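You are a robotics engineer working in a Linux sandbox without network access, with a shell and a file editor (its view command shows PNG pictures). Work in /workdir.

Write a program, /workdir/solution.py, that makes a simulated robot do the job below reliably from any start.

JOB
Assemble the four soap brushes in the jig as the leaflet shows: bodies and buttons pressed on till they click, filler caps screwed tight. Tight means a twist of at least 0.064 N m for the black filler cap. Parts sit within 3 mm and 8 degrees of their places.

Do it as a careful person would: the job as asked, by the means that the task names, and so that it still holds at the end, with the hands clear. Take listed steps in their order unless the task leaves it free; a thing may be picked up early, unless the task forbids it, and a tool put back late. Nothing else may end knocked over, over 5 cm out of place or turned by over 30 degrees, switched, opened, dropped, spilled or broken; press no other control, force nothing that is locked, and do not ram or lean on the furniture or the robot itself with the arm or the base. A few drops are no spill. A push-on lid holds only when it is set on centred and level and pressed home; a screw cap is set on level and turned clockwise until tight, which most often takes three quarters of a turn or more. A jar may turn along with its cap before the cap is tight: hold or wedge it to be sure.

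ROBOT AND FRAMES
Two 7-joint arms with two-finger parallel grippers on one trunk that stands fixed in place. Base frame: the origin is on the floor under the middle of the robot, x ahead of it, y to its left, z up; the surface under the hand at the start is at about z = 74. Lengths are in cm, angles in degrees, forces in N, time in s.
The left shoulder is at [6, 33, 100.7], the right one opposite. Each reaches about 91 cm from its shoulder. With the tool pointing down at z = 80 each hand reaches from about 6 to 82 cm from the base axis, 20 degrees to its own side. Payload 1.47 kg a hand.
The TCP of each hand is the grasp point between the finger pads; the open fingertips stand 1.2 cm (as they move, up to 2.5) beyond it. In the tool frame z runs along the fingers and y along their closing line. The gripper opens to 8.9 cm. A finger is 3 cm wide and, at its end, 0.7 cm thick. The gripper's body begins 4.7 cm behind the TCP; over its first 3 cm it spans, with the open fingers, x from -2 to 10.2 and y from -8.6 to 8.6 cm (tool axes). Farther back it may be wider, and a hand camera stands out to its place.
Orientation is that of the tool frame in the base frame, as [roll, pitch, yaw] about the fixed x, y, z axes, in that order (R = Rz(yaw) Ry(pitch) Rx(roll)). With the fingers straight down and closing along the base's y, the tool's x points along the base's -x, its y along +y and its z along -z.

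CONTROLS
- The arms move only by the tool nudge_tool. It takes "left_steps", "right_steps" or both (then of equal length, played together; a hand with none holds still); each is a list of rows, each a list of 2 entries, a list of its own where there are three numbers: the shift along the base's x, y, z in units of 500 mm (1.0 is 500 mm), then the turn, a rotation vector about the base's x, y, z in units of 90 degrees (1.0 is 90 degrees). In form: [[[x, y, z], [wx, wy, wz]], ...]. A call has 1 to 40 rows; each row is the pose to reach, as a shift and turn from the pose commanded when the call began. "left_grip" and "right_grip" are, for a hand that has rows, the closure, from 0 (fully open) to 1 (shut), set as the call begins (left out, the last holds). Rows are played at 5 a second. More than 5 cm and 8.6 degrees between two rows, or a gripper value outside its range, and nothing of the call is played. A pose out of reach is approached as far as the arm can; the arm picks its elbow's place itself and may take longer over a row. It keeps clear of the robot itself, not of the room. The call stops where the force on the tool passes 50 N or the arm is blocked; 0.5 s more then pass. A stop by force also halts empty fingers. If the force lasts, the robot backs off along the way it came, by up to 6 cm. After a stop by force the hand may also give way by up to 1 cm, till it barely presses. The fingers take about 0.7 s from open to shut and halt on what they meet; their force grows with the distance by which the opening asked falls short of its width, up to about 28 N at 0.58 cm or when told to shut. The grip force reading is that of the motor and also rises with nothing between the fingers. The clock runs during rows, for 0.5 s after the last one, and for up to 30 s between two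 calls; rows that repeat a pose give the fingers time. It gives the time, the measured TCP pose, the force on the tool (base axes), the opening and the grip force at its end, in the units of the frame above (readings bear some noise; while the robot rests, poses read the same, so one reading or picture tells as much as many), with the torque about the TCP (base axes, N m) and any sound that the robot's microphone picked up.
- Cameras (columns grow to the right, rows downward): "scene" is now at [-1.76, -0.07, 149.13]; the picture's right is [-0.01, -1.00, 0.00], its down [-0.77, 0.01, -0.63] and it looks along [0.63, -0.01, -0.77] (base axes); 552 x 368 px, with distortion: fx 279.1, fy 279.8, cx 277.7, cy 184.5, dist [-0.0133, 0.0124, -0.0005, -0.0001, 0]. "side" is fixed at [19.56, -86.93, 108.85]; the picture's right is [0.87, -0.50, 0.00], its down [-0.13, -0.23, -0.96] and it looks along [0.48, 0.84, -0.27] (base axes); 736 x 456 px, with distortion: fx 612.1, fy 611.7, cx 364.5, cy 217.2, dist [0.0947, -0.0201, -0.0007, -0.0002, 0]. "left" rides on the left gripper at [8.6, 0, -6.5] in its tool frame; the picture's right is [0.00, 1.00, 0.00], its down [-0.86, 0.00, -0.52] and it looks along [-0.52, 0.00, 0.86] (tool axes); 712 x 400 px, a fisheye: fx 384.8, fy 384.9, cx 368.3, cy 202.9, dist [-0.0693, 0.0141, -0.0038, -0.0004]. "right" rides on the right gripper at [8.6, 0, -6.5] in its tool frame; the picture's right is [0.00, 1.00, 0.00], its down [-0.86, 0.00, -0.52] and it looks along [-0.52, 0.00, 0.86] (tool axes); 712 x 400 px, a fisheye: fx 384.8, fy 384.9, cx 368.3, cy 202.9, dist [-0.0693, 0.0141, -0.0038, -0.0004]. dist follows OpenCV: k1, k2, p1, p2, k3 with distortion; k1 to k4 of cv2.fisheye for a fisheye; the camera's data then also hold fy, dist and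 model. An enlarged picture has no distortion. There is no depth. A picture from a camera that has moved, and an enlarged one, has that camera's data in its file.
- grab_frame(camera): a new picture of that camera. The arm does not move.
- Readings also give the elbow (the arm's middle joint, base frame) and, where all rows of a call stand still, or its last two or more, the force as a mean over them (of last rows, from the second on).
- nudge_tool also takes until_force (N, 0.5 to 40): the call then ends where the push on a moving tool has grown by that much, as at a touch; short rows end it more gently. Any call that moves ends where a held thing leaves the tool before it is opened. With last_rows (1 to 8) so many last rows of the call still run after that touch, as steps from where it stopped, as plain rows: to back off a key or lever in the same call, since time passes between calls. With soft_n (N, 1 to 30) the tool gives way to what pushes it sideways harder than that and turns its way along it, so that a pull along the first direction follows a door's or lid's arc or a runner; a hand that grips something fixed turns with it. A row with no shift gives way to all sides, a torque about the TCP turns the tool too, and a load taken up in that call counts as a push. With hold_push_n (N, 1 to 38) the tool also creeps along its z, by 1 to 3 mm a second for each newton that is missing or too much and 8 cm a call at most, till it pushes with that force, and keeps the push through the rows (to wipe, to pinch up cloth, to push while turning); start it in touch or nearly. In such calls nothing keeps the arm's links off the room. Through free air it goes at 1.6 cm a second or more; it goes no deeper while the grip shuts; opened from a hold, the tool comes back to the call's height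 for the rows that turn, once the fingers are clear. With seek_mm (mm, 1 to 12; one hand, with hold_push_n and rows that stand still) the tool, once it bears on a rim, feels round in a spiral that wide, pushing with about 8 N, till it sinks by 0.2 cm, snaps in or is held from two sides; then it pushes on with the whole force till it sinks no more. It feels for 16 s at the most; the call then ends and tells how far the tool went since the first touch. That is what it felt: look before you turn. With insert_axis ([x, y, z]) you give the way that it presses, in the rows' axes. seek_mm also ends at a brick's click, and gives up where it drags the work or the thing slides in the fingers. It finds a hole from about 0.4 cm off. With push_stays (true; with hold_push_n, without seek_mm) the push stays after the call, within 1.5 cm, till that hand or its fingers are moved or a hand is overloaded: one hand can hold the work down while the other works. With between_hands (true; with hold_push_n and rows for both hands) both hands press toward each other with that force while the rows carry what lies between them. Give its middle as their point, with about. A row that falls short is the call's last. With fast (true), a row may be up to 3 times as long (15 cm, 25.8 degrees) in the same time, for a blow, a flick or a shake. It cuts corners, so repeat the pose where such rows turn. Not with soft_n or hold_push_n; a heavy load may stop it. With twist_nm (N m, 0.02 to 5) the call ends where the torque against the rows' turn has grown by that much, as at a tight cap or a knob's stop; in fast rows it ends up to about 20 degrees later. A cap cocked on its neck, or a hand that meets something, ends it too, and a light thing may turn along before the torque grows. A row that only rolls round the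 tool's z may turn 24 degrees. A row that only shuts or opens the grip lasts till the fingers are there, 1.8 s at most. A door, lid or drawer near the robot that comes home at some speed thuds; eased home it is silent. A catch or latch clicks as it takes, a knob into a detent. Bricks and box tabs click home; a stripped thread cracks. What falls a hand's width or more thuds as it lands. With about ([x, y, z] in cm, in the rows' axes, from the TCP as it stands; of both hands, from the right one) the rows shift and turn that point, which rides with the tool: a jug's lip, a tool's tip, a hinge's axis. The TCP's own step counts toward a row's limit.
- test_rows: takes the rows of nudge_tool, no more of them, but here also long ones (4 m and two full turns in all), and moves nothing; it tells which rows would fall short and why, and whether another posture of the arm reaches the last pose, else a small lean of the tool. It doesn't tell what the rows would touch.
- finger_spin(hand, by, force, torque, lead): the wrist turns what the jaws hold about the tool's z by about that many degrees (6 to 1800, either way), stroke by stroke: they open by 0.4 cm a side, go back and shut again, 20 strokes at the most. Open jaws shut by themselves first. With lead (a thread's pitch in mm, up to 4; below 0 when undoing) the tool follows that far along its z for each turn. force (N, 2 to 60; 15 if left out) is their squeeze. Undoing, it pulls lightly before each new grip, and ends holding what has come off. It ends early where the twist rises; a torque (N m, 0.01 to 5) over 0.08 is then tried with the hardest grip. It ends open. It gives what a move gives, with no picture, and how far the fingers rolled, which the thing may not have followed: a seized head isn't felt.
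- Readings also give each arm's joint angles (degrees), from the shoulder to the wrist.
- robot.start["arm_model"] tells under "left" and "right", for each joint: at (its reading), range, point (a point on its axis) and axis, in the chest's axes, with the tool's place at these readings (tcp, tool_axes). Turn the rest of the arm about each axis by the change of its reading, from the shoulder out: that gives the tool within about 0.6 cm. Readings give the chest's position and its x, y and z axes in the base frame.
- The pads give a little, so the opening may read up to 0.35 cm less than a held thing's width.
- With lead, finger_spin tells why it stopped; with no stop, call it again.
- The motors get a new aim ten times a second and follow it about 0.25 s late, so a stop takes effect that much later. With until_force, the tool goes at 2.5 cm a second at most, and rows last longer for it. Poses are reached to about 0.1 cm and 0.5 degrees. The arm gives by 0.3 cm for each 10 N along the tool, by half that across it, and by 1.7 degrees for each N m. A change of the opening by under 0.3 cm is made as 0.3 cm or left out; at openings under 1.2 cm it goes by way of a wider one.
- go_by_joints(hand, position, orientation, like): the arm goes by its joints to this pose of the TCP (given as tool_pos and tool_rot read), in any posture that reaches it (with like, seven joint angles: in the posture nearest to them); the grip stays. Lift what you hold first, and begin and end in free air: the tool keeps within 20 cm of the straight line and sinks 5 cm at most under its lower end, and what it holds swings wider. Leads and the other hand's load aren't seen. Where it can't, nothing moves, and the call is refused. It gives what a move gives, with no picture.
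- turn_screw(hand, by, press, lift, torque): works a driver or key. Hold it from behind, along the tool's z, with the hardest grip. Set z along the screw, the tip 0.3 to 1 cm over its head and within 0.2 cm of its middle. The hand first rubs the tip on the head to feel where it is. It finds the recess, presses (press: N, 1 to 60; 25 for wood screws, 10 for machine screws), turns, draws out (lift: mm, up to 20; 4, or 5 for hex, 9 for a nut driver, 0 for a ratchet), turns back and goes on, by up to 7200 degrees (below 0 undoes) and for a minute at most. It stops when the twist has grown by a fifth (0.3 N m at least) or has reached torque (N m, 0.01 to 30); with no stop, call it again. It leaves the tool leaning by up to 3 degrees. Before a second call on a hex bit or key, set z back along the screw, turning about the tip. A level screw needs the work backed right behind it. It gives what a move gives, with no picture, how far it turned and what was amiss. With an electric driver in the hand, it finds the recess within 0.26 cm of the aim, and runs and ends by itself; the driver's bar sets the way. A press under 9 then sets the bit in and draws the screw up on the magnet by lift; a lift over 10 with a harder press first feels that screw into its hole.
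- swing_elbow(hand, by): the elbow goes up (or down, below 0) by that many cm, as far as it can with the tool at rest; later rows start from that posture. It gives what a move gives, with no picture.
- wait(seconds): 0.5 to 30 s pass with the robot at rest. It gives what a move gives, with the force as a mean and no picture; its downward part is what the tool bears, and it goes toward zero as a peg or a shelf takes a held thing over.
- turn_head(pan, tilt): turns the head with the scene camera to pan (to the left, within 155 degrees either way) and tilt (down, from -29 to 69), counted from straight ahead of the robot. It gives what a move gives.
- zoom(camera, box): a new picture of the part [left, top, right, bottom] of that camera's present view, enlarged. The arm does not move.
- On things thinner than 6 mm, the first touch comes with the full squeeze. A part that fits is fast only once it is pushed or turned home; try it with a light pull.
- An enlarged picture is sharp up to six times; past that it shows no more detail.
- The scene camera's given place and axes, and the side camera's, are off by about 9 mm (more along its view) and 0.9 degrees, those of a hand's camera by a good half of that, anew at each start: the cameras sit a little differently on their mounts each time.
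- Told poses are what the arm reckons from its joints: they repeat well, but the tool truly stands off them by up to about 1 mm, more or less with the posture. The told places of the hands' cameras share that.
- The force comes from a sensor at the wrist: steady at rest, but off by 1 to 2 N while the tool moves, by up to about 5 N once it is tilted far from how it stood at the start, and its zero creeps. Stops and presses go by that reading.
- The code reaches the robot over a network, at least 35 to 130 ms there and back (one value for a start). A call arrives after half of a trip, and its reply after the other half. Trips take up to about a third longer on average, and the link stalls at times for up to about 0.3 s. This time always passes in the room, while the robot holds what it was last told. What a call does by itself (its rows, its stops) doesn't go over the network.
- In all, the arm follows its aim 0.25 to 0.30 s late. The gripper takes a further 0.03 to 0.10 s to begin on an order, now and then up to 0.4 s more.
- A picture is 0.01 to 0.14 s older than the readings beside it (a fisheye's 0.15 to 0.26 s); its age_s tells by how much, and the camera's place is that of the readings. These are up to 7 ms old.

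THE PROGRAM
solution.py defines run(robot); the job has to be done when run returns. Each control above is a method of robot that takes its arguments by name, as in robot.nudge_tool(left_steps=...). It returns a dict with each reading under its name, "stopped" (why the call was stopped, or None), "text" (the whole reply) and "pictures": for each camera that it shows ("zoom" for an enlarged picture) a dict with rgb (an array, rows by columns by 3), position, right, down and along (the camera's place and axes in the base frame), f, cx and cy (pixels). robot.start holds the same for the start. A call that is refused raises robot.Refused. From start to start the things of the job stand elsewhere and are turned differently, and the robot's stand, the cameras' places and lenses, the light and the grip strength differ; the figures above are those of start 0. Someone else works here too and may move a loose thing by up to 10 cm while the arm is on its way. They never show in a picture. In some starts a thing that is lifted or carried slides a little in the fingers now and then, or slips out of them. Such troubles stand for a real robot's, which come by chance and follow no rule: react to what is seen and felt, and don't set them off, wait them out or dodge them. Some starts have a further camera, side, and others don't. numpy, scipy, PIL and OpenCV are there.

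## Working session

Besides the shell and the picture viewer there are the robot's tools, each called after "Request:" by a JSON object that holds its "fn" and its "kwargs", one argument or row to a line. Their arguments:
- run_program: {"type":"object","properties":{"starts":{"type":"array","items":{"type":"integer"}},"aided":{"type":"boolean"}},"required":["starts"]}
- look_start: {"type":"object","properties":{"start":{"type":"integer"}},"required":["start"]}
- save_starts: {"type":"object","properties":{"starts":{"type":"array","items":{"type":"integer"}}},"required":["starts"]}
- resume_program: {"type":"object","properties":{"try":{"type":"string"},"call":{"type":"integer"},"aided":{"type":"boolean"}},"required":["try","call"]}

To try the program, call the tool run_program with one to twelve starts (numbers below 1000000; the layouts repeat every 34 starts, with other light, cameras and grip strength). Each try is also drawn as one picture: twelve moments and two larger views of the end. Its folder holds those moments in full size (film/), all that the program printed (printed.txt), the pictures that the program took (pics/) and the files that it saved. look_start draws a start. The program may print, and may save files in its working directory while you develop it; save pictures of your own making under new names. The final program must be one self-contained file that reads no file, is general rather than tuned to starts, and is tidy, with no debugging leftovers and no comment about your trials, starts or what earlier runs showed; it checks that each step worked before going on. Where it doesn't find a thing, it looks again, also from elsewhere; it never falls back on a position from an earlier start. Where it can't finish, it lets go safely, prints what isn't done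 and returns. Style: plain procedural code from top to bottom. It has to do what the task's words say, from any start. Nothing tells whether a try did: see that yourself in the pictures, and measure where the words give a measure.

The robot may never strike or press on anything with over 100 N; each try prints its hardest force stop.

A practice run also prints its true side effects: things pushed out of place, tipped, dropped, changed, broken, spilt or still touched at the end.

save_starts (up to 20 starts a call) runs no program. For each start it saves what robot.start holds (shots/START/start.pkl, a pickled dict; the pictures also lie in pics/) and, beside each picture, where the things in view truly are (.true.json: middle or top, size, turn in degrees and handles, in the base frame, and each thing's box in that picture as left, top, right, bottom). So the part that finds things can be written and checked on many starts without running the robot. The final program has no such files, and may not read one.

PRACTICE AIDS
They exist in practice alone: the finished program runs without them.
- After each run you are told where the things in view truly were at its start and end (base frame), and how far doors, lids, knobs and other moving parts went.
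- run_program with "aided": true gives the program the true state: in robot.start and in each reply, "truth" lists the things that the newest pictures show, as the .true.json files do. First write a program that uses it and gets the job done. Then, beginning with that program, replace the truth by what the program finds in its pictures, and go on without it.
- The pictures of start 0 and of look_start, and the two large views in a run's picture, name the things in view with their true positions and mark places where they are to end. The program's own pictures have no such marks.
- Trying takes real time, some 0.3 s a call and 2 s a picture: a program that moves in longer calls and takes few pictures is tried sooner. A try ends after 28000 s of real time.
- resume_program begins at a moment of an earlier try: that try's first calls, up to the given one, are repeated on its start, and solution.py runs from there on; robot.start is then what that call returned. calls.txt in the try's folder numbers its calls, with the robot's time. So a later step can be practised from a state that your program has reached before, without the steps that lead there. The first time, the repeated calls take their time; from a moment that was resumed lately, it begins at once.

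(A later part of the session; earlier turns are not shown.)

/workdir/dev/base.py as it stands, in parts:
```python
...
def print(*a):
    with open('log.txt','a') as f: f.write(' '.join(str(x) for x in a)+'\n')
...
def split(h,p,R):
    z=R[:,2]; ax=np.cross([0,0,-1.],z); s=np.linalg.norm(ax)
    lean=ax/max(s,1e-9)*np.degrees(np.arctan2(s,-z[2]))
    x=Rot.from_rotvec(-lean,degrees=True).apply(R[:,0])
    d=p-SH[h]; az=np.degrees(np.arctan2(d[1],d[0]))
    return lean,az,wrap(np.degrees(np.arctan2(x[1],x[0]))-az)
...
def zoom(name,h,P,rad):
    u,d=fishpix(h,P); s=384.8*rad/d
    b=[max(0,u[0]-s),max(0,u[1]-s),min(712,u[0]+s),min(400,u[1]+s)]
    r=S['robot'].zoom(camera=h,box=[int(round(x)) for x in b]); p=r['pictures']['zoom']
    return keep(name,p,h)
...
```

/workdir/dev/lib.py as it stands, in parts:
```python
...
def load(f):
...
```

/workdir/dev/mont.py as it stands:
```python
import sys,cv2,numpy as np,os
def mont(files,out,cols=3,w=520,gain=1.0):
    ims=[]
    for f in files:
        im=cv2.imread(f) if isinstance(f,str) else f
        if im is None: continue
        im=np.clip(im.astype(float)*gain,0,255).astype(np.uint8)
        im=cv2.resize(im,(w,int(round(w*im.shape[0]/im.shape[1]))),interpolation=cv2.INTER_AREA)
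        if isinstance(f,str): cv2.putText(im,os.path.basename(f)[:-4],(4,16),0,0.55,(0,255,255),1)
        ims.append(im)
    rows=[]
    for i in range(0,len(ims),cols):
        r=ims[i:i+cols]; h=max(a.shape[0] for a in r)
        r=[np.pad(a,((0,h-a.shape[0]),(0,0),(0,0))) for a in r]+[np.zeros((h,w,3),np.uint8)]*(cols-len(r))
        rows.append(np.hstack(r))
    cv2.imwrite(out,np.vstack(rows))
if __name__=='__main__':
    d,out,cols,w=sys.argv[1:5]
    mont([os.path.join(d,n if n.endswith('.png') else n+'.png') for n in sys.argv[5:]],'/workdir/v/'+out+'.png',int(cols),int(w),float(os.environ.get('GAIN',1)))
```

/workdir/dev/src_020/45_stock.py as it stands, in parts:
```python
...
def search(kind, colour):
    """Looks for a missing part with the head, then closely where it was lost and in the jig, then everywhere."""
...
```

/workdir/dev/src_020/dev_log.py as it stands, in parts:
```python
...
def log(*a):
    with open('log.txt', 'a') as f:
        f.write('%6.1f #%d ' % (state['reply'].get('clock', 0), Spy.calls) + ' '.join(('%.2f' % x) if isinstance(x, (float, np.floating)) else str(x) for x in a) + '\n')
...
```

Request:
{"fn": "run_program", "kwargs": {
  "starts": [8,16,18,20,6,10,13,14,19,22,23,1],
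  "aided": true
}}

```text
start 8: the program ran to its end; ended at 4233 s after 2609 calls; force stops 0; side effects: none; picture: runs/020_start8/film.png
truly, at the start (base frame, cm): green bristle pad middle [63.5, -26.6, 76.2], turned -90.0 degrees; pump plunger middle [58.2, -11.4, 76.1], turned 143.0 degrees; blue bristle pad middle [72.3, -7.3, 75.3], turned -179.0 degrees; pump plunger middle [41.2, -29.3, 75.2], turned -114.0 degrees; pink bristle pad middle [69.7, -33.5, 75.9], turned 129.0 degrees; pump plunger middle [55.9, -18.2, 76.1], turned -14.0 degrees; yellow bristle pad middle [63.5, -20.8, 76.2], turned -90.0 degrees; pump plunger middle [41.3, -36.3, 75.2], turned 146.0 degrees; green brush body middle [54.9, 34.9, 76.3], turned -87.0 degrees; orange button middle [44.8, -17.0, 75.5], turned -152.0 degrees; black filler cap middle [28.1, -13.6, 74.7], turned -12.0 degrees; blue brush body middle [56.3, 23.7, 76.3], turned -90.0 degrees; orange button middle [37.5, -15.7, 74.6], turned 42.0 degrees; black filler cap middle [41.1, -12.6, 74.7], turned -126.0 degrees; pink brush body middle [56.3, 41.7, 76.3], turned -90.0 degrees; orange button middle [36.8, -22.2, 74.6], turned -170.0 degrees
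truly, at the end (base frame, cm): green bristle pad middle [51.2, 14.5, 77.4], turned -92.0 degrees; pump plunger middle [57.1, -17.5, 75.5], turned -152.0 degrees; blue bristle pad middle [51.3, 7.7, 77.4], turned -90.0 degrees; pump plunger middle [41.2, -29.3, 75.2], turned -114.0 degrees; pink bristle pad middle [53.6, -11.6, 76.3], turned -68.0 degrees; pump plunger middle [51.2, 14.6, 79.9], turned 15.0 degrees; yellow bristle pad middle [51.3, -5.3, 77.4], turned -91.0 degrees; pump plunger middle [51.3, -5.3, 79.9], turned -174.0 degrees; green brush body middle [56.5, 14.4, 79.6], turned -91.0 degrees; orange button middle [51.2, 14.5, 80.9], turned -158.0 degrees; black filler cap middle [62.4, 14.3, 81.0], turned 80.0 degrees; blue brush body middle [39.3, 7.9, 75.6], turned 96.0 degrees; orange button middle [51.2, -5.3, 80.9], turned 49.0 degrees; black filler cap middle [41.1, -12.6, 74.7], turned -126.0 degrees; pink brush body middle [56.4, 41.7, 76.3], turned -90.0 degrees; orange button middle [36.8, -22.2, 74.6], turned -170.0 degrees
Not done: the pink brush, from its pad on.
Not done: the blue brush, from its body on.

start 16: the program ran to its end; ended at 2887 s after 1498 calls; force stops 0; side effects: none; picture: runs/020_start16/film.png
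truly, at the start (base frame, cm): green bristle pad middle [71.2, -47.1, 76.2], turned -122.0 degrees; pump plunger middle [67.6, -27.3, 76.1], turned -87.0 degrees; blue bristle pad middle [82.6, -7.0, 75.3], turned 40.0 degrees; pump plunger middle [67.1, -38.1, 76.1], turned -168.0 degrees; pink bristle pad middle [79.3, -46.7, 75.9], turned 85.0 degrees; pump plunger middle [47.3, -38.4, 75.2], turned 60.0 degrees; yellow bristle pad middle [73.5, -30.8, 76.2], turned -90.0 degrees; pump plunger middle [57.3, -47.2, 76.1], turned -112.0 degrees; green brush body middle [66.4, 25.7, 76.3], turned -90.0 degrees; orange button middle [57.3, -27.1, 75.5], turned -10.0 degrees; black filler cap middle [43.5, -26.6, 74.7], turned -177.0 degrees; blue brush body middle [66.4, 13.7, 76.3], turned -90.0 degrees; orange button middle [58.3, -23.0, 75.5], turned -149.0 degrees; black filler cap middle [53.3, -23.4, 74.7], turned -180.0 degrees; pink brush body middle [60.6, 32.8, 76.3], turned -73.0 degrees; orange button middle [56.4, -36.8, 75.5], turned 89.0 degrees
truly, at the end (base frame, cm): green bristle pad middle [61.2, 4.6, 77.4], turned -91.0 degrees; pump plunger middle [61.3, 4.6, 79.9], turned -60.0 degrees; blue bristle pad middle [61.0, -2.0, 77.4], turned 90.0 degrees; pump plunger middle [57.6, -11.4, 76.7], turned -89.0 degrees; pink bristle pad middle [61.0, -8.6, 77.4], turned 90.0 degrees; pump plunger middle [61.0, -8.6, 79.9], turned 104.0 degrees; yellow bristle pad middle [61.2, -15.3, 77.4], turned -90.0 degrees; pump plunger middle [61.1, -2.0, 79.9], turned -63.0 degrees; green brush body middle [66.6, 4.5, 79.6], turned -91.0 degrees; orange button middle [61.0, -2.0, 80.9], turned -19.0 degrees; black filler cap middle [72.4, 4.4, 81.0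], turned -114.0 degrees; blue brush body middle [66.4, -2.1, 79.6], turned -91.0 degrees; orange button middle [61.0, -8.6, 80.9], turned 8.0 degrees; black filler cap middle [72.2, -8.8, 81.0], turned 34.0 degrees; pink brush body middle [66.3, -8.7, 79.6], turned -91.0 degrees; orange button middle [13.1, 11.0, 5.3], turned -58.0 degrees
Not done: the yellow brush, from its plunger on.

start 18: the program ran to its end; ended at 2465 s after 1934 calls; force stops 0; side effects: none; picture: runs/020_start18/film.png
truly, at the start (base frame, cm): green bristle pad middle [72.1, -17.5, 76.2], turned 12.0 degrees; pump plunger middle [64.1, -14.3, 76.1], turned 89.0 degrees; blue bristle pad middle [68.5, -5.0, 76.2], turned -90.0 degrees; pump plunger middle [48.6, -19.8, 74.6], turned -91.0 degrees; pink bristle pad middle [70.7, -26.0, 76.2], turned -112.0 degrees; pump plunger middle [61.1, -18.1, 76.1], turned -102.0 degrees; yellow bristle pad middle [68.5, -10.8, 76.2], turned -90.0 degrees; pump plunger middle [52.2, -32.2, 75.2], turned 109.0 degrees; green brush body middle [61.3, 45.7, 76.3], turned -90.0 degrees; orange button middle [49.1, -4.3, 75.2], turned -2.0 degrees; black filler cap middle [41.7, -3.8, 74.7], turned 10.0 degrees; blue brush body middle [61.3, 33.7, 76.3], turned -90.0 degrees; orange button middle [58.7, -6.9, 75.5], turned -14.0 degrees; black filler cap middle [53.0, -10.8, 75.6], turned -90.0 degrees; pink brush body middle [62.0, 52.2, 76.3], turned -102.0 degrees; orange button middle [49.0, -11.5, 75.2], turned 107.0 degrees
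truly, at the end (base frame, cm): green bristle pad middle [56.3, 24.4, 77.4], turned 88.0 degrees; pump plunger middle [56.4, 24.4, 79.9], turned 109.0 degrees; blue bristle pad middle [56.3, 17.6, 77.4], turned -90.0 degrees; pump plunger middle [56.4, 4.6, 79.9], turned -64.0 degrees; pink bristle pad middle [56.1, 11.1, 77.4], turned -89.0 degrees; pump plunger middle [56.1, -3.8, 75.5], turned -150.0 degrees; yellow bristle pad middle [56.3, 4.6, 77.4], turned -90.0 degrees; pump plunger middle [56.0, 11.2, 79.9], turned 154.0 degrees; green brush body middle [61.6, 24.3, 79.6], turned -91.0 degrees; orange button middle [56.3, 24.4, 80.9], turned 0.0 degrees; black filler cap middle [67.5, 24.2, 81.0], turned 81.0 degrees; blue brush body middle [39.2, 6.5, 75.1], turned 60.0 degrees; orange button middle [55.6, 7.4, 77.2], turned 5.0 degrees; black filler cap middle [62.7, 19.2, 76.8], turned -60.0 degrees; pink brush body middle [61.4, 11.1, 79.6], turned -89.0 degrees; orange button middle [49.0, -11.5, 75.1], turned 108.0 degrees
Not done: the blue brush, from its body on.
Not done: the pink brush, from its button on.
Not done: the yellow brush, from its button on.

start 20: the program ran to its end; ended at 2143 s after 1232 calls; force stops 0; side effects: none; picture: runs/020_start20/film.png
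truly, at the start (base frame, cm): green bristle pad middle [70.2, -28.5, 75.8], turned 23.0 degrees; pump plunger middle [58.7, -21.7, 76.1], turned 44.0 degrees; blue bristle pad middle [67.8, -19.4, 76.2], turned -169.0 degrees; pump plunger middle [39.8, -35.4, 75.2], turned 116.0 degrees; pink bristle pad middle [66.0, -40.7, 76.2], turned -41.0 degrees; pump plunger middle [44.8, -34.4, 76.1], turned 140.0 degrees; yellow bristle pad middle [63.5, -25.8, 76.2], turned -90.0 degrees; pump plunger middle [60.5, -44.3, 75.2], turned -52.0 degrees; green brush body middle [56.4, 30.7, 76.3], turned -90.0 degrees; orange button middle [44.0, -21.8, 75.2], turned 35.0 degrees; black filler cap middle [49.8, -17.6, 75.6], turned -105.0 degrees; blue brush body middle [56.4, 18.7, 76.3], turned -90.0 degrees; orange button middle [47.6, -30.3, 75.5], turned 70.0 degrees; black filler cap middle [43.8, -26.1, 75.1], turned -5.0 degrees; pink brush body middle [56.4, 36.7, 76.3], turned -90.0 degrees; orange button middle [52.8, -31.6, 75.5], turned -90.0 degrees
truly, at the end (base frame, cm): green bristle pad middle [51.2, 9.6, 77.4], turned 89.0 degrees; pump plunger middle [51.2, 9.6, 79.9], turned 75.0 degrees; blue bristle pad middle [51.2, 2.8, 77.4], turned -90.0 degrees; pump plunger middle [51.3, -10.2, 79.9], turned 122.0 degrees; pink bristle pad middle [51.3, -3.6, 77.4], turned -90.0 degrees; pump plunger middle [51.8, -22.7, 75.5], turned -152.0 degrees; yellow bristle pad middle [51.2, -10.2, 77.4], turned -91.0 degrees; pump plunger middle [51.3, -3.6, 79.9], turned -7.0 degrees; green brush body middle [56.5, 9.5, 79.6], turned -91.0 degrees; orange button middle [36.8, -3.4, 74.7], turned -145.0 degrees; black filler cap middle [62.4, -10.4, 81.0],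 turned 103.0 degrees; blue brush body middle [55.0, 18.8, 76.5], turned 177.0 degrees; orange button middle [51.2, 9.6, 80.9], turned 101.0 degrees; black filler cap middle [62.4, -3.8, 81.0], turned -5.0 degrees; pink brush body middle [56.6, -3.7, 79.6], turned -91.0 degrees; orange button middle [51.3, -3.6, 80.9], turned 33.0 degrees
Not done: the blue brush, from its body on.

start 6: the program ran to its end; ended at 3067 s after 2412 calls; force stops 0; side effects: none; picture: runs/020_start6/film.png
truly, at the start (base frame, cm): green bristle pad middle [71.1, -34.9, 76.2], turned -31.0 degrees; pump plunger middle [62.0, -29.4, 76.1], turned -39.0 degrees; blue bristle pad middle [77.5, -16.6, 75.3], turned 71.0 degrees; pump plunger middle [44.6, -14.7, 75.2], turned -176.0 degrees; pink bristle pad middle [73.6, -43.5, 75.9], turned 142.0 degrees; pump plunger middle [62.2, -22.9, 76.1], turned 9.0 degrees; yellow bristle pad middle [67.6, -28.1, 76.2], turned -2.0 degrees; pump plunger middle [65.5, -40.3, 76.1], turned -19.0 degrees; green brush body middle [61.4, 30.7, 76.3], turned -90.0 degrees; orange button middle [57.8, -20.0, 75.5], turned -90.0 degrees; black filler cap middle [47.5, -18.9, 74.7], turned -1.0 degrees; blue brush body middle [61.4, 18.7, 76.3], turned -90.0 degrees; orange button middle [40.8, -18.0, 74.6], turned -3.0 degrees; black filler cap middle [49.9, -26.4, 75.6], turned 169.0 degrees; pink brush body middle [61.4, 36.7, 76.3], turned -90.0 degrees; orange button middle [54.4, -25.8, 75.5], turned 53.0 degrees
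truly, at the end (base frame, cm): green bristle pad middle [56.1, 9.5, 77.4], turned -91.0 degrees; pump plunger middle [62.1, -29.4, 76.1], turned -39.0 degrees; blue bristle pad middle [56.3, 2.7, 77.4], turned 90.0 degrees; pump plunger middle [44.6, -14.7, 75.2], turned -176.0 degrees; pink bristle pad middle [56.7, -10.4, 78.1], turned -177.0 degrees; pump plunger middle [62.3, -22.9, 76.1], turned 9.0 degrees; yellow bristle pad middle [67.7, -28.1, 76.2], turned -2.0 degrees; pump plunger middle [56.1, 9.5, 79.9], turned 35.0 degrees; green brush body middle [61.4, 9.4, 79.6], turned -91.0 degrees; orange button middle [56.1, 9.5, 80.9], turned -59.0 degrees; black filler cap middle [56.9, -0.6, 77.2], turned 1.0 degrees; blue brush body middle [38.9, -8.5, 75.1], turned 105.0 degrees; orange button middle [40.8, -18.0, 74.6], turned -3.0 degrees; black filler cap middle [50.0, -26.4, 75.6], turned 169.0 degrees; pink brush body middle [61.5, 36.7, 76.3], turned -90.0 degrees; orange button middle [47.2, -4.2, 75.1], turned -63.0 degrees
Not done: the pink brush, from its pad on.
Not done: the yellow brush, from its pad on.
Not done: the blue brush, from its body on.

start 10: the program ran to its end; ended at 1963 s after 1170 calls; force stops 0; side effects: none; picture: runs/020_start10/film.png
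truly, at the start (base frame, cm): green bristle pad middle [75.3, -24.7, 75.7], turned -12.0 degrees; pump plunger middle [63.1, -24.7, 76.1], turned 98.0 degrees; blue bristle pad middle [77.8, 2.2, 75.3], turned 98.0 degrees; pump plunger middle [59.4, -14.1, 76.1], turned 55.0 degrees; pink bristle pad middle [71.2, -31.7, 76.2], turned 44.0 degrees; pump plunger middle [42.0, -6.0, 75.2], turned 17.0 degrees; yellow bristle pad middle [68.3, -20.4, 76.2], turned -6.0 degrees; pump plunger middle [58.3, -33.7, 75.2], turned 56.0 degrees; green brush body middle [61.3, 40.7, 76.3], turned -90.0 degrees; orange button middle [37.8, -20.7, 74.6], turned 154.0 degrees; black filler cap middle [43.7, -14.8, 74.7], turned -27.0 degrees; blue brush body middle [61.3, 28.7, 76.3], turned -90.0 degrees; orange button middle [47.8, -7.6, 74.6], turned -85.0 degrees; black filler cap middle [55.9, -11.3, 75.6], turned -162.0 degrees; pink brush body middle [61.3, 46.7, 76.3], turned -90.0 degrees; orange button middle [55.2, -19.6, 75.5], turned -6.0 degrees
truly, at the end (base frame, cm): green bristle pad middle [56.2, 19.5, 77.4], turned 89.0 degrees; pump plunger middle [36.6, 6.7, 74.6], turned 2.0 degrees; blue bristle pad middle [56.2, 12.9, 77.4], turned 90.0 degrees; pump plunger middle [56.3, 19.6, 79.9], turned 85.0 degrees; pink bristle pad middle [56.2, 6.3, 77.4], turned -92.0 degrees; pump plunger middle [56.3, 6.3, 79.9], turned 40.0 degrees; yellow bristle pad middle [56.3, -0.5, 77.4], turned -90.0 degrees; pump plunger middle [56.3, -0.5, 79.9], turned 94.0 degrees; green brush body middle [61.6, 19.4, 79.6], turned -91.0 degrees; orange button middle [56.2, 6.3, 80.9], turned 171.0 degrees; black filler cap middle [61.1, 3.6, 76.8], turned -2.0 degrees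; blue brush body middle [59.8, 25.6, 76.0], turned 89.0 degrees; orange button middle [56.3, -0.5, 80.9], turned -98.0 degrees; black filler cap middle [65.8, 3.0, 77.2], turned 151.0 degrees; pink brush body middle [61.5, 6.3, 79.6], turned -91.0 degrees; orange button middle [56.2, 19.5, 80.9], turned 16.0 degrees
Not done: the blue brush, from its body on.
Not done: the yellow brush, from its cap on.

start 13: the program ran to its end; ended at 2957 s after 1246 calls; force stops 0; side effects: none; picture: runs/020_start13/film.png
truly, at the start (base frame, cm): green bristle pad middle [74.9, -25.0, 75.8], turned 9.0 degrees; pump plunger middle [62.1, -6.9, 76.1], turned 10.0 degrees; blue bristle pad middle [76.0, 10.4, 75.3], turned -88.0 degrees; pump plunger middle [54.6, -25.0, 76.1], turned 8.0 degrees; pink bristle pad middle [67.7, -30.7, 76.2], turned 143.0 degrees; pump plunger middle [61.2, -24.0, 76.1], turned 168.0 degrees; yellow bristle pad middle [68.5, -15.8, 76.2], turned -90.0 degrees; pump plunger middle [44.7, -29.8, 75.2], turned 46.0 degrees; green brush body middle [61.3, 40.7, 76.3], turned -90.0 degrees; orange button middle [44.1, -9.7, 74.6], turned -57.0 degrees; black filler cap middle [37.8, -13.4, 74.7], turned -124.0 degrees; blue brush body middle [61.3, 28.7, 76.3], turned -90.0 degrees; orange button middle [57.6, -9.7, 75.5], turned 78.0 degrees; black filler cap middle [53.9, -15.3, 75.6], turned -137.0 degrees; pink brush body middle [60.6, 50.4, 76.3], turned -92.0 degrees; orange button middle [57.8, -21.6, 75.5], turned -90.0 degrees
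truly, at the end (base frame, cm): 
Not done: the blue brush, from its body on.
Not done: the yellow brush, from its plunger on.
Not done: the pink brush, from its button on.

start 14: the program ran to its end; ended at 2196 s after 1255 calls; force stops 0; side effects: none; picture: runs/020_start14/film.png
truly, at the start (base frame, cm): green bristle pad middle [75.3, -33.7, 75.7], turned 7.0 degrees; pump plunger middle [63.2, -23.8, 76.1], turned -119.0 degrees; blue bristle pad middle [78.1, -9.4, 75.3], turned -146.0 degrees; pump plunger middle [48.7, -35.8, 75.2], turned -75.0 degrees; pink bristle pad middle [74.2, -40.8, 76.0], turned 79.0 degrees; pump plunger middle [43.9, -34.2, 75.2], turned 161.0 degrees; yellow bristle pad middle [68.5, -25.8, 76.2], turned -90.0 degrees; pump plunger middle [39.5, -39.5, 75.2], turned 34.0 degrees; green brush body middle [61.4, 30.7, 76.3], turned -90.0 degrees; orange button middle [57.8, -20.0, 75.5], turned -90.0 degrees; black filler cap middle [50.8, -31.1, 75.6], turned -50.0 degrees; blue brush body middle [61.4, 18.7, 76.3], turned -90.0 degrees; orange button middle [53.8, -23.9, 75.5], turned 175.0 degrees; black filler cap middle [41.8, -17.3, 74.7], turned -18.0 degrees; pink brush body middle [61.4, 36.7, 76.3], turned -90.0 degrees; orange button middle [53.4, -19.1, 75.5], turned 154.0 degrees
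truly, at the end (base frame, cm): green bristle pad middle [56.0, 9.6, 77.4], turned 90.0 degrees; pump plunger middle [56.3, -10.3, 79.9], turned -74.0 degrees; blue bristle pad middle [56.1, 2.9, 77.4], turned -91.0 degrees; pump plunger middle [56.2, 2.9, 79.9], turned -2.0 degrees; pink bristle pad middle [56.3, -3.6, 77.4], turned -91.0 degrees; pump plunger middle [56.3, -3.6, 79.9], turned -167.0 degrees; yellow bristle pad middle [56.3, -10.2, 77.4], turned -91.0 degrees; pump plunger middle [53.5, -17.3, 75.5], turned 90.0 degrees; green brush body middle [57.6, 14.6, 76.9], turned -92.0 degrees; orange button middle [57.3, -19.1, 75.5], turned -147.0 degrees; black filler cap middle [67.3, 2.8, 81.0], turned 18.0 degrees; blue brush body middle [61.5, 2.9, 79.6], turned -91.0 degrees; orange button middle [56.3, -10.2, 80.9], turned -45.0 degrees; black filler cap middle [67.4, -3.9, 81.0], turned 31.0 degrees; pink brush body middle [61.6, -3.7, 79.6], turned -91.0 degrees; orange button middle [56.2, -3.6, 80.9], turned 116.0 degrees
Not done: the green brush, from its body on.

start 19: the program ran to its end; ended at 4339 s after 3101 calls; force stops 0; side effects: none; picture: runs/020_start19/film.png
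truly, at the start (base frame, cm): green bristle pad middle [84.8, -31.2, 75.9], turned -145.0 degrees; pump plunger middle [48.9, -24.3, 75.2], turned 87.0 degrees; blue bristle pad middle [85.7, 13.6, 75.7], turned -76.0 degrees; pump plunger middle [71.0, -18.0, 76.1], turned -73.0 degrees; pink bristle pad middle [77.9, -33.5, 76.0], turned 33.0 degrees; pump plunger middle [45.2, -23.8, 75.2], turned 100.0 degrees; yellow bristle pad middle [84.3, -17.0, 75.9], turned -82.0 degrees; pump plunger middle [74.0, -28.1, 76.1], turned 140.0 degrees; green brush body middle [71.3, 40.7, 76.3], turned -90.0 degrees; orange button middle [67.5, -15.7, 75.5], turned -31.0 degrees; black filler cap middle [58.3, -10.0, 74.7], turned 141.0 degrees; blue brush body middle [71.3, 28.7, 76.3], turned -90.0 degrees; orange button middle [52.6, -14.4, 74.6], turned 42.0 degrees; black filler cap middle [64.8, -22.1, 75.6], turned 75.0 degrees; pink brush body middle [71.3, 46.7, 76.3], turned -90.0 degrees; orange button middle [65.1, -8.5, 75.5], turned -37.0 degrees
truly, at the end (base frame, cm): green bristle pad middle [66.3, 19.5, 77.4], turned -91.0 degrees; pump plunger middle [50.9, -1.2, 74.6], turned 170.0 degrees; blue bristle pad middle [66.2, 12.9, 77.4], turned -90.0 degrees; pump plunger middle [71.1, -18.0, 76.1], turned -73.0 degrees; pink bristle pad middle [55.1, 3.6, 75.5], turned 8.0 degrees; pump plunger middle [66.4, 19.5, 79.9], turned 123.0 degrees; yellow bristle pad middle [66.0, -0.3, 77.4], turned -91.0 degrees; pump plunger middle [66.0, -0.2, 79.9], turned 172.0 degrees; green brush body middle [71.6, 19.4, 79.6], turned -91.0 degrees; orange button middle [66.0, -0.3, 80.9], turned -8.0 degrees; black filler cap middle [77.5, 19.3, 81.0], turned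 175.0 degrees; blue brush body middle [48.9, 21.6, 75.1], turned 90.0 degrees; orange button middle [47.8, 17.4, 74.7], turned 135.0 degrees; black filler cap middle [77.2, -0.4, 81.0], turned 126.0 degrees; pink brush body middle [71.4, 46.7, 76.3], turned -90.0 degrees; orange button middle [66.3, 19.5, 80.9], turned -3.0 degrees
Not done: the pink brush, from its pad on.
Not done: the blue brush, from its body on.

start 22: the program ran to its end; ended at 4109 s after 3047 calls; force stops 0; side effects: none; picture: runs/020_start22/film.png
truly, at the start (base frame, cm): green bristle pad middle [69.7, -30.6, 76.2], turned -7.0 degrees; pump plunger middle [54.8, -40.3, 76.1], turned 161.0 degrees; blue bristle pad middle [76.7, -8.5, 75.3], turned -111.0 degrees; pump plunger middle [63.3, -22.4, 76.1], turned 125.0 degrees; pink bristle pad middle [73.0, -40.3, 76.2], turned -96.0 degrees; pump plunger middle [40.4, -21.4, 75.2], turned -143.0 degrees; yellow bristle pad middle [66.6, -48.5, 75.9], turned -7.0 degrees; pump plunger middle [49.9, -52.1, 75.2], turned 41.0 degrees; green brush body middle [61.3, 25.7, 76.3], turned -90.0 degrees; orange button middle [40.3, -34.1, 74.6], turned 27.0 degrees; black filler cap middle [33.9, -22.5, 74.7], turned 86.0 degrees; blue brush body middle [61.3, 13.7, 76.3], turned -90.0 degrees; orange button middle [58.2, -27.8, 75.5], turned 134.0 degrees; black filler cap middle [55.3, -22.6, 75.6], turned 134.0 degrees; pink brush body middle [61.3, 31.7, 76.3], turned -90.0 degrees; orange button middle [57.8, -36.6, 75.5], turned -90.0 degrees
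truly, at the end (base frame, cm): green bristle pad middle [56.3, 4.5, 77.4], turned -91.0 degrees; pump plunger middle [56.3, 4.5, 79.9], turned -160.0 degrees; blue bristle pad middle [56.2, -2.4, 77.4], turned -90.0 degrees; pump plunger middle [56.3, -15.4, 79.9], turned 135.0 degrees; pink bristle pad middle [44.3, -10.4, 75.3], turned -78.0 degrees; pump plunger middle [40.4, -21.4, 75.2], turned -143.0 degrees; yellow bristle pad middle [56.3, -15.4, 77.4], turned 89.0 degrees; pump plunger middle [43.7, -13.4, 74.6], turned 177.0 degrees; green brush body middle [61.6, 4.4, 79.6], turned -91.0 degrees; orange button middle [40.3, -34.1, 74.6], turned 27.0 degrees; black filler cap middle [33.9, -22.5, 74.7], turned 86.0 degrees; blue brush body middle [39.0, 6.6, 75.1], turned 60.0 degrees; orange button middle [56.9, -8.7, 76.7], turned 49.0 degrees; black filler cap middle [67.5, 4.3, 81.0], turned 151.0 degrees; pink brush body middle [61.4, 31.7, 76.3], turned -90.0 degrees; orange button middle [56.3, 4.5, 80.9], turned -60.0 degrees
Not done: the pink brush, from its pad on.
Not done: the blue brush, from its body on.

start 23: the program ran to its end; ended at 3268 s after 1644 calls; force stops 0; side effects: none; picture: runs/020_start23/film.png
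truly, at the start (base frame, cm): green bristle pad middle [73.5, -21.6, 76.2], turned -90.0 degrees; pump plunger middle [68.0, -8.4, 76.1], turned 26.0 degrees; blue bristle pad middle [82.0, 16.2, 75.3], turned 119.0 degrees; pump plunger middle [53.8, -23.0, 75.2], turned 72.0 degrees; pink bristle pad middle [71.8, -29.8, 76.2], turned 83.0 degrees; pump plunger middle [67.9, -24.8, 76.1], turned 174.0 degrees; yellow bristle pad middle [73.5, -15.8, 76.2], turned -90.0 degrees; pump plunger middle [54.1, -27.7, 75.2], turned 146.0 degrees; green brush body middle [66.3, 40.7, 76.3], turned -90.0 degrees; orange button middle [55.6, -10.0, 75.5], turned -14.0 degrees; black filler cap middle [46.9, -9.2, 74.7], turned -84.0 degrees; blue brush body middle [66.3, 28.7, 76.3], turned -90.0 degrees; orange button middle [62.2, -21.5, 75.5], turned 31.0 degrees; black filler cap middle [46.5, -13.3, 74.7], turned -107.0 degrees; pink brush body middle [66.3, 46.7, 76.3], turned -90.0 degrees; orange button middle [41.8, -16.4, 74.6], turned 100.0 degrees
truly, at the end (base frame, cm): green bristle pad middle [61.1, 19.6, 77.4], turned -90.0 degrees; pump plunger middle [61.2, 19.6, 79.9], turned 39.0 degrees; blue bristle pad middle [61.3, 13.0, 77.4], turned 90.0 degrees; pump plunger middle [61.3, -0.3, 79.9], turned 38.0 degrees; pink bristle pad middle [61.0, 6.2, 77.4], turned -91.0 degrees; pump plunger middle [61.3, 12.9, 79.9], turned -154.0 degrees; yellow bristle pad middle [61.2, -0.3, 77.4], turned -90.0 degrees; pump plunger middle [61.0, 6.3, 79.9], turned 164.0 degrees; green brush body middle [66.5, 19.5, 79.6], turned -91.0 degrees; orange button middle [61.2, -0.3, 80.9], turned -133.0 degrees; black filler cap middle [65.8, 14.7, 77.3], turned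 -5.0 degrees; blue brush body middle [66.6, 12.9, 79.6], turned -91.0 degrees; orange button middle [61.3, 13.0, 80.9], turned 67.0 degrees; black filler cap middle [72.3, 19.3, 81.0], turned -36.0 degrees; pink brush body middle [66.3, 6.2, 79.6], turned -90.0 degrees; orange button middle [61.1, 19.6, 80.9], turned 137.0 degrees
Not done: the pink brush, from its cap on.
Not done: the yellow brush, from its cap on.

start 1: the program ran to its end; ended at 3196 s after 1408 calls; force stops 2, the hardest at 64 N; side effects: none; picture: runs/020_start1/film.png
truly, at the start (base frame, cm): green bristle pad middle [73.5, -36.6, 76.2], turned -90.0 degrees; pump plunger middle [69.6, -27.2, 76.1], turned 127.0 degrees; blue bristle pad middle [79.6, -24.5, 75.8], turned -1.0 degrees; pump plunger middle [57.5, -21.8, 76.1], turned -153.0 degrees; pink bristle pad middle [77.2, -46.8, 76.2], turned -65.0 degrees; pump plunger middle [64.0, -21.7, 76.1], turned -130.0 degrees; yellow bristle pad middle [79.2, -30.9, 76.0], turned 128.0 degrees; pump plunger middle [69.2, -49.0, 75.2], turned 93.0 degrees; green brush body middle [66.3, 25.7, 76.3], turned -90.0 degrees; orange button middle [57.1, -31.3, 75.5], turned 83.0 degrees; black filler cap middle [43.3, -28.8, 74.7], turned -74.0 degrees; blue brush body middle [66.3, 13.7, 76.3], turned -90.0 degrees; orange button middle [62.8, -30.8, 75.5], turned -90.0 degrees; black filler cap middle [51.3, -22.5, 74.7], turned 105.0 degrees; pink brush body middle [66.3, 31.7, 76.3], turned -90.0 degrees; orange button middle [51.5, -31.2, 74.6], turned 108.0 degrees
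truly, at the end (base frame, cm): green bristle pad middle [61.1, 4.6, 77.4], turned -91.0 degrees; pump plunger middle [61.2, 4.6, 79.9], turned 152.0 degrees; blue bristle pad middle [85.5, -26.1, 75.3], turned -18.0 degrees; pump plunger middle [57.5, -21.8, 76.1], turned -153.0 degrees; pink bristle pad middle [61.2, -15.3, 77.4], turned 90.0 degrees; pump plunger middle [64.0, -21.7, 76.1], turned -130.0 degrees; yellow bristle pad middle [48.1, -17.6, 75.3], turned 105.0 degrees; pump plunger middle [69.2, -49.0, 75.2], turned 93.0 degrees; green brush body middle [66.5, 4.6, 79.6], turned -91.0 degrees; orange button middle [61.1, 4.6, 80.9], turned 114.0 degrees; black filler cap middle [72.3, 4.5, 81.0], turned 0.0 degrees; blue brush body middle [66.4, 13.7, 76.3], turned -90.0 degrees; orange button middle [62.8, -30.8, 75.5], turned -90.0 degrees; black filler cap middle [66.2, 0.7, 76.8], turned 164.0 degrees; pink brush body middle [66.4, 31.7, 76.3], turned -90.0 degrees; orange button middle [57.1, 0.0, 76.7], turned 133.0 degrees
Not done: the blue brush, from its pad on.
Not done: the pink brush, from its pad on.
Not done: the yellow brush, from its pad on.
```

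```bash
cd /workdir; cat > dev/tri2.py <<'E'
import sys,glob,re
for d in sorted(glob.glob('/workdir/runs/%s_*'%sys.argv[1]),key=lambda d:int(d.split('start')[1])):
    L=open(d+'/log.txt').read().split('\n'); out=[]; cur=None
    for l in L:
        if 'CHECKPOINT' in l: cur=dict(name=l.split()[3],drop='',c={},t=int(l.split()[1][1:]))
        if cur is None: continue
        if ' DROP ' in l: cur['drop']=' drop@'+','.join('%.0f'%float(x) for x in re.search(r'\[(.*)\]',l).group(1).split())
        for k in ('LOST','GRIP FAILED','SET DOWN','NO PLAN','NO WAY','NOT SEATED','CARRY','Traceback',' PLAN '):
            if k in l and not (k==' PLAN ' and 'NO PLAN' in l): cur['c'][k.strip()]=cur['c'].get(k.strip(),0)+1
        if 'RESULT' in l:
            ok=l.endswith('True')
            if not ok or cur['drop'] or set(cur['c'])-{'PLAN','SET DOWN'}:
                out.append('%s%s %s %s'%(cur['name'],cur['drop'],'ok' if ok else 'FAIL',','.join('%s%d'%(''.join(w[0] for w in k.split()),v) for k,v in cur['c'].items())))
    print(d.split('_')[-1],L[-2][-25:],'|',' | '.join(out))
E
python dev/tri2.py 020
```

```text
start1 08 END real 5722 pics 425 | pad1 FAIL NP2 | pad2 drop@0,-11 FAIL P2,L2,SD1,C1,NP2 | pad3 FAIL P16,C43,SD16 | button0 drop@-4,6 ok P2,L1 | cap0 drop@6,6 ok P2,L1
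start6 12 END real 6295 pics 230 | pad2 drop@1,-11 FAIL P1,L1,NP2 | pad3 FAIL NP2 | body1 drop@4,12 FAIL P14,L1,SD12 | button0 drop@-3,0 ok P2,L1 | cap0 drop@0,-4 ok P2,L1
start8 09 END real 7975 pics 394 | pad2 drop@2,-12 FAIL P2,L1,GF1,NP2 | body1 drop@4,12 FAIL P13,L2,SD11,C1,NP2 | plunger3 drop@-3,-12 ok P2,L1 | button0 drop@-4,-1 ok P2,L1 | cap0 drop@6,2 ok P2,L1
start10 70 END real 3574 pics 249 | pad2 drop@-1,-10 ok P3,L2,C1 | body1 drop@4,12 FAIL P1,L1,NP2 | body2 ok P2,C1,L1 | body3 ok P3,L2,C1 | plunger3 drop@-3,-12 ok P2,L1 | button0 drop@-4,11 ok P2,L1 | button2 drop@-5,-13 ok P2,L1 | cap0 drop@4,-7 ok P2,L1 | cap2 drop@4,-8 ok P2,L1 | cap3 FAIL NP2
start13 46 END real 5108 pics 348 | pad2 drop@0,-13 ok P2,L1 | body1 drop@4,9 FAIL P1,L1,NP2 | plunger3 drop@-3,-14 FAIL P1,L1,NP2 | button0 drop@-2,12 ok P3,L2,C1 | button2 drop@-1,-7 FAIL P1,L1,NP2 | cap0 ok P2,C1,L1
start14 55 END real 4271 pics 248 | pad2 drop@2,-13 ok P5,L1,SD2 | body0 FAIL P1,C1,L1,NP2 | body1 drop@3,9 ok P5,SD2,C1,L2 | plunger1 drop@-3,1 ok P2,L1 | plunger3 drop@-4,-12 ok P2,L1 | button2 drop@-1,-12 ok P3,L2 | cap2 drop@7,-13 ok P2,L1
start16 97 END real 5793 pics 360 | pad2 drop@0,-10 ok P3,L1 | body1 drop@4,11 ok P2,L1 | plunger1 drop@-1,-8 ok P2,L1 | plunger3 FAIL NP2 | button0 drop@-4,3 ok P2,L1 | button2 drop@-3,-12 ok P3,L1,SD1 | cap0 ok P2,C1,L1 | cap2 drop@-1,-13 ok P2,L1
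start18 34 END real 5015 pics 232 | pad2 drop@-2,-8 ok P2,L1 | body1 drop@4,12 FAIL P11,L2,SD7,C1,NP1 | plunger3 drop@-3,-14 ok P3,L1,SD1 | button0 drop@-0,-6 ok P2,L1 | button2 FAIL NP2 | button3 FAIL NP2 | cap0 drop@7,5 ok P2,L1
start19 01 END real 8645 pics 383 | pad2 drop@-3,-6 FAIL P1,L1,NP2 | body1 drop@4,12 FAIL P16,L1,SD15 | plunger3 drop@-4,-12 ok P2,L1 | button0 drop@-4,9 ok P2,L1 | cap0 drop@7,7 ok P2,L1
start20 32 END real 4147 pics 272 | pad2 drop@-0,-10 ok P2,L1 | body1 drop@4,11 FAIL P1,L1,NP2 | plunger3 drop@-4,-14 ok P2,L1 | button0 drop@-2,-2 ok P2,L1 | button2 drop@-2,-12 ok P4,L1,SD2 | cap0 drop@8,-1 ok P2,L1 | cap2 drop@7,-10 ok P2,L1
start22 47 END real 8314 pics 347 | pad2 drop@-3,-4 FAIL P1,L1,NP2 | body1 drop@4,13 FAIL P16,L1,SD15 | plunger3 drop@-4,-13 ok P2,L1 | button0 drop@-1,-3 ok P2,L1 | cap0 drop@2,-12 ok P2,L1
start23 44 END real 5915 pics 418 | pad1 ok P2,C1,L1 | pad2 drop@-3,-7 ok P2,L1 | body1 drop@4,10 ok P2,L1,NP1 | plunger1 drop@-3,-3 ok P2,L1 | plunger3 drop@-4,-8 ok P5,SD3,L1 | button0 drop@-4,3 ok P3,L1 | button2 drop@-3,-13 ok P2,L1 | cap0 drop@5,5 ok P2,L1 | cap2 drop@4,-9 FAIL P1,L1,NP2 | cap3 FAIL NP2
```

```bash
cd /workdir; cat > dev/seg.sh <<'E'
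#!/bin/bash
# seg.sh RUN kindN [pattern]
k=${2%?}; n=${2: -1}
sed -n "/CHECKPOINT $2 /,/RESULT $k $n/p" /workdir/runs/$1/log.txt | grep -Ev "dump d|   mount|   push|   turn|swing" | grep -E "${3:-.}" | cut -c8-${W:-190}
E
chmod +x dev/seg.sh; dev/seg.sh 020_start1 pad1 | head -14; echo; dev/seg.sh 020_start1 pad2 "PLAN|LOST|DROP|FOUND|CARRY|STOP|SET|SHORT" | head -20; echo; dev/seg.sh 020_start1 pad3 | head -30; grep -B4 -A3 "STOP.*force" runs/020_start1/log.txt | grep -v "mount\|dump" | cut -c1-220 | head -40
```

```text
#148 CHECKPOINT pad1 call 148 real 464 pics 61
#152 survey [('pad', 2), ('body', 4), ('plunger', 12), ('button', 4), ('cap', 10)]
#157 locate pad blue right [ 61.03 -15.4   77.99] 6 -> [ 65.33 -14.73  79.9 ] tilt 92.2 dir -177 yaw 105.4 share 0.30 | err [  3.03 -19.29   2.45] true tilt 0 yaw 0.0
#159 locate pad blue right [ 61.03 -15.4   77.99] 6 -> [62.06 -8.84 78.78] tilt 92.7 dir -90 yaw -88.9 share 0.35 | err [  1.07 -14.64   1.32] true tilt 0 yaw 0.0
#163 locate pad blue right [ 72.03 -15.33  77.99] 6 -> [ 68.85 -11.1   78.65] tilt 36.2 dir 178 yaw 1.3 share 0.16 | err [  7.08 -15.58   2.3 ] true tilt 0 yaw 0.0
#165 locate pad blue right [ 72.03 -15.33  77.99] 6 -> [68.36 -9.6  78.46] tilt 88.0 dir -174 yaw 78.6 share 0.11 | err [  6.07 -14.23   1.1 ] true tilt 0 yaw 0.0
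#169 locate pad blue right [60.96 -5.4  77.99] 6 -> [59.29 -2.33 78.59] tilt 91.2 dir -180 yaw -163.4 share 0.43 | err [-3.01 -6.83  1.16] true tilt 0 yaw 0.0
#171 locate pad blue right [60.96 -5.4  77.99] 6 -> [59.3  -2.35 78.64] tilt 91.1 dir -180 yaw -134.0 share 0.36 | err [-3.   -6.86  1.21] true tilt 0 yaw 0.0
#175 locate pad blue right [71.96 -5.33 77.99] 6 -> [73.22 -1.12 80.12] tilt 89.6 dir 116 yaw 27.7 share 0.18 | err [11.65 -4.45  2.73] true tilt 0 yaw 0.0
#177 locate pad blue right [71.96 -5.33 77.99] 6 -> [70.09  2.38 81.01] tilt 83.6 dir -92 yaw 156.2 share 0.15 | err [ 9.03 -3.42  3.76] true tilt 0 yaw 0.0
#184 locate pad blue left [60.89  4.6  77.99] 6 -> [59.73  7.63 79.89] tilt 81.9 dir 90 yaw 89.1 share 0.33 | err [-1.26  4.42  2.68] true tilt 0 yaw 0.0
#186 locate pad blue left [60.89  4.6  77.99] 6 -> [60.66 11.45 78.34] tilt 48.6 dir -90 yaw -179.9 share 0.30 | err [-0.33  5.97  1.8 ] true tilt 0 yaw 0.0
#190 locate pad blue left [71.89  4.67 77.99] 6 -> [68.09  9.76 76.54] tilt 11.3 dir 103 yaw 176.9 share 0.27 | err [7.03 5.51 0.41] true tilt 0 yaw 0.0
#192 locate pad blue left [71.89  4.67 77.99] 6 -> [69.92 12.77 79.66] tilt 89.1 dir -89 yaw 0.6 share 0.23 | err [8.93 6.97 2.28] true tilt 0 yaw 0.0

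#344 PLAN pad 2 right cost 1.02 True [ 77.24 -46.6   76.65] tool 10.39 point [0.   0.   1.85] in tool [-0.9   0.    1.91]
#354 DROP pad [  0.21 -11.33] height 3.60
#357 LOST pad [ 61.86 -16.63  83.57] None 0.0
#369 FOUND? pad [(array([ 0.05, -9.91,  1.55]), 96)]
#369 PLAN pad 2 right cost 13.12 False [ 61.07 -15.31  77.69] tool 30.88 point [0.   0.   1.85] in tool [ 1.2  -0.    2.19]
#376 SET DOWN [47.32 -1.32 74.56] tilt 20.1 dir -15 yaw -105.2 6.60
#377       STOP nudge_tool stopped in row 5 (right hand): the held thing left the tool; the commanded pose is now the measured one
#377 CARRY stopped stopped in row 5 (right hand): the held thing left the tool; [ 11.7  -10.94   5.72] [ 16.7  18.5   3.  122.2  35.8  26.5  61.6]
#377 LOST pad [ 57.29 -11.81  83.34] stopped in row 5 (right hand): the held thing left the tool; the commanded pose is now the measured one 0.0
#397 FOUND? pad []
#525 NO PLAN pad 2 0
#653 NO PLAN pad 2 0

#653 CHECKPOINT pad3 call 653 real 3642 pics 281
#653 PLAN pad 3 right cost 3.03 True [ 79.2  -30.85  76.35] tool 25.20 point [0.   0.   1.85] in tool [-0.9   0.    2.21]
#658 hover pad right [ 78.82 -30.93  74.57] tilt 15.0 dir -0 yaw 40.5 moved [ 0.1  -0.07  0.01] share 0.82 | err [-0.04 -0.03 -0.18] true tilt 16 yaw -142.0
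#660 down False [-0.01 -0.05 -0.  ] [-0.1  0.3 -0.3]
#661 shut 3.0 27.8 [-0.1  0.   0.4]
#664 in hand [ 57.03 -15.33  79.25] tilt 0.3 dir -26 yaw 0.4 moved [ 0.03 -0.03  0.11] share 0.58 | err [-0.17  0.16 -0.15] true tilt 0 yaw 179.0
#665       SHORT [0.31 0.07 0.99] [ 0.38 -0.91 -0.22] [ 57.   26.8 -34.3 132.4  15.1  -8.   14.6]
#666       SHORT [-0.32 -0.07 -1.  ] [-0.19  0.79  0.28] [ 67.6  22.7 -41.5 140.6  17.1  -8.7  14.2]
#666 CARRY stopped fell short [-0.32 -0.07 -1.  ] [ 67.6  22.7 -41.5 140.6  17.1  -8.7  14.2]
#668 in hand [ 57.04 -15.4   79.17] tilt 0.4 dir 149 yaw 0.2 moved [ 0.04 -0.04  0.02] share 0.72 | err [-0.17  0.1  -0.23] true tilt 2 yaw 179.0
#669       SHORT [0.26 0.01 0.99] [ 0.11 -0.47  0.01] [ 56.7  26.4 -34.  131.9  15.9  -6.1  13.2]
#670       SHORT [-0.25 -0.02 -1.03] [-0.14  0.43 -0.16] [ 67.9  23.  -41.6 140.2  18.3  -8.1  13.8]
#670 CARRY stopped fell short [-0.25 -0.02 -1.03] [ 67.9  23.  -41.6 140.2  18.3  -8.1  13.8]
#672 in hand [ 57.01 -15.37  79.11] tilt 0.5 dir 16 yaw 0.2 moved [-0.03 -0.02 -0.07] share 0.79 | err [-0.18  0.04 -0.29] true tilt 4 yaw -180.0
#673       SHORT [ 0.08 -0.06  0.9 ] [-0.15 -0.18  0.1 ] [ 57.4  26.5 -34.4 132.5  16.7  -7.1  12.5]
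#673 SET DOWN [47.91  2.49 74.07] tilt 0.6 dir 106 yaw 75.0 1.95
#674       SHORT [-0.04  0.09 -0.79] [-0.42  0.37 -0.03] [-14.6  36.9  49.  133.7   0.7  -2.5 -53.2]
#674 CARRY stopped fell short [-0.04  0.09 -0.79] [-14.6  36.9  49.  133.7   0.7  -2.5 -53.2]
#689 locate pad yellow right [47.9   2.47 75.74] 3 -> [47.84  2.48 74.01] tilt 0.3 dir 1 yaw 75.6 share 0.92 | err [-0.05 -0.02  0.01] true tilt 0 yaw -105.0
#693 locate pad yellow right [47.85  2.48 75.89] 1.70 -> [47.84  2.47 73.97] tilt 2.3 dir -6 yaw 75.5 share 0.86 | err [-0.01 -0.04 -0.03] true tilt 0 yaw -105.0
#693 FOUND? pad [(array([-12.99,   7.95,  -0.25]), 0)]
#693 PLAN pad 3 right cost 0.17 True [47.92  2.46 75.89] tool 0.00 point [0.   0.   1.85] in tool [0.   0.   1.91]
#695 hover pad right [47.96  2.54 74.04] tilt 0.1 dir 77 yaw 75.6 moved [ 0.05  0.08 -0.  ] share 0.87 | err [0.06 0.04 0.04] true tilt 0 yaw -105.0
#697 down False [-0.05 -0.04 -0.06] [-0.1  0.5  0. ]
#698 shut 3.0 27.3 [-0.1  0.3  0. ]
#701 in hand [ 57.27 -15.32  79.48] tilt 9.2 dir -178 yaw 0.6 moved [ 0.27 -0.    0.31] share 0.67 | err [0.06 0.08 0.37] true tilt 0 yaw -180.0
#702       SHORT [0.34 0.05 1.54] [-0.08 -0.39  0.01] [ 6.5 37.6 13.5 87.8 -6.5 63.7 20.6]
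#703       SHORT [-0.37 -0.1  -1.56] [ 0.11  0.21 -0.02] [  5.7  30.9  14.3 101.4  -5.4  57.2  21.3]
#703 CARRY stopped fell short [-0.37 -0.1  -1.56] [  5.7  30.9  14.3 101.4  -5.4  57.2  21.3]
#705 in hand [ 57.64 -15.31  79.44] tilt 16.6 dir -179 yaw 0.4 moved [ 0.57 -0.    0.27] share 0.65 | err [0.17 0.09 0.08] true tilt 17 yaw -180.0
2099.0 #709 in hand [ 57.2  -15.35  79.16] tilt 4.4 dir -175 yaw 0.8 moved [ 0.17 -0.01  0.11] share 0.72 | err [0.2  0.04 0.05] true tilt 6 yaw -179.0
2101.3 #710       SHORT [0.07 0.   1.22] [ 0.37 -0.    0.24] [  9.6  65.7  12.9  40.2  -2.8 103.9  17.2]
2101.3 #710 SET DOWN [44.13 -9.43 74.26] tilt 5.3 dir -150 yaw 29.8 2.48
2101.3 #711       STOP nudge_tool stopped in row 11 (right hand): the force on the tool passed its limit at 64 N (the readings are from after the stop); the commanded pose is now the m
2104.1 #711 CARRY stopped stopped in row 11 (right hand): the force on the tool passed [-0.33 -0.1  -0.57] [ 12.1  33.8  21.9 105.7 -11.1  69.   10.2]
2107.4 #712      push [47.97  2.45 78.39] [ 0.  0. -0.] room 0.99 False
2108.3 #713      push [47.97  2.49 78.28] [-0.2 -0.1 -0.4] room 0.88 False
--
2257.6 #805 in hand [ 56.9  -15.31  79.43] tilt 3.1 dir 0 yaw 0.2 moved [-0.12  0.    0.28] share 0.54 | err [-0.03  0.09 -0.18] true tilt 30 yaw -180.0
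2259.4 #806       SHORT [0.1  0.01 1.62] [0.18 0.43 0.05] [15.4 59.6 -1.5 49.4  7.8 97.5 13. ]
2259.4 #806 SET DOWN [ 48.25 -17.43  74.32] tilt 6.9 dir -164 yaw 14.9 2.22
2259.4 #807       STOP nudge_tool stopped in row 10 (right hand): the force on the tool passed its limit at 50 N (the readings are from after the stop); the commanded pose is now the m
2261.9 #807 CARRY stopped stopped in row 10 (right hand): the force on the tool passed [-0.21 -0.06 -0.19] [ 20.1  27.6  -0.5 111.7   1.6  60.5   3.2]
2264.1 #808      push [ 47.91 -17.53  78.48] [ 0. -0.  0.] room 1.08 False
2264.9 #809      push [ 47.93 -17.55  78.32] [ 0.2 -0.1 -0.3] room 0.92 False
```

```bash
cd /workdir; ls runs/020_start1/film; python - <<'E'
import sys,glob; sys.path.insert(0,'dev')
from mont import mont
import cv2
ims=[]
for s in (1,6,8,10,13,14,16,18,19,20,22,23):
    f=sorted(glob.glob(f'runs/020_start{s}/pics/*zoom.png'))
    import json
    sc=[p for p in f if json.load(open(p[:-4]+'.json'))['position'][2]>140]
    print(s,len(f),sc[-1])
E
```

```text
00_0s.png
01_48s.png
02_147s.png
03_238s.png
04_405s.png
05_829s.png
06_1023s.png
07_1417s.png
08_1751s.png
09_2166s.png
10_2959s.png
11_3196s.png
1 412 runs/020_start1/pics/587_zoom.png
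6 217 runs/020_start6/pics/309_zoom.png
8 381 runs/020_start8/pics/627_zoom.png
10 236 runs/020_start10/pics/931_zoom.png
13 335 runs/020_start13/pics/974_zoom.png
14 235 runs/020_start14/pics/966_zoom.png
16 347 runs/020_start16/pics/990_zoom.png
18 219 runs/020_start18/pics/606_zoom.png
19 370 runs/020_start19/pics/585_zoom.png
20 259 runs/020_start20/pics/976_zoom.png
22 334 runs/020_start22/pics/532_zoom.png
23 405 runs/020_start23/pics/968_zoom.png
```

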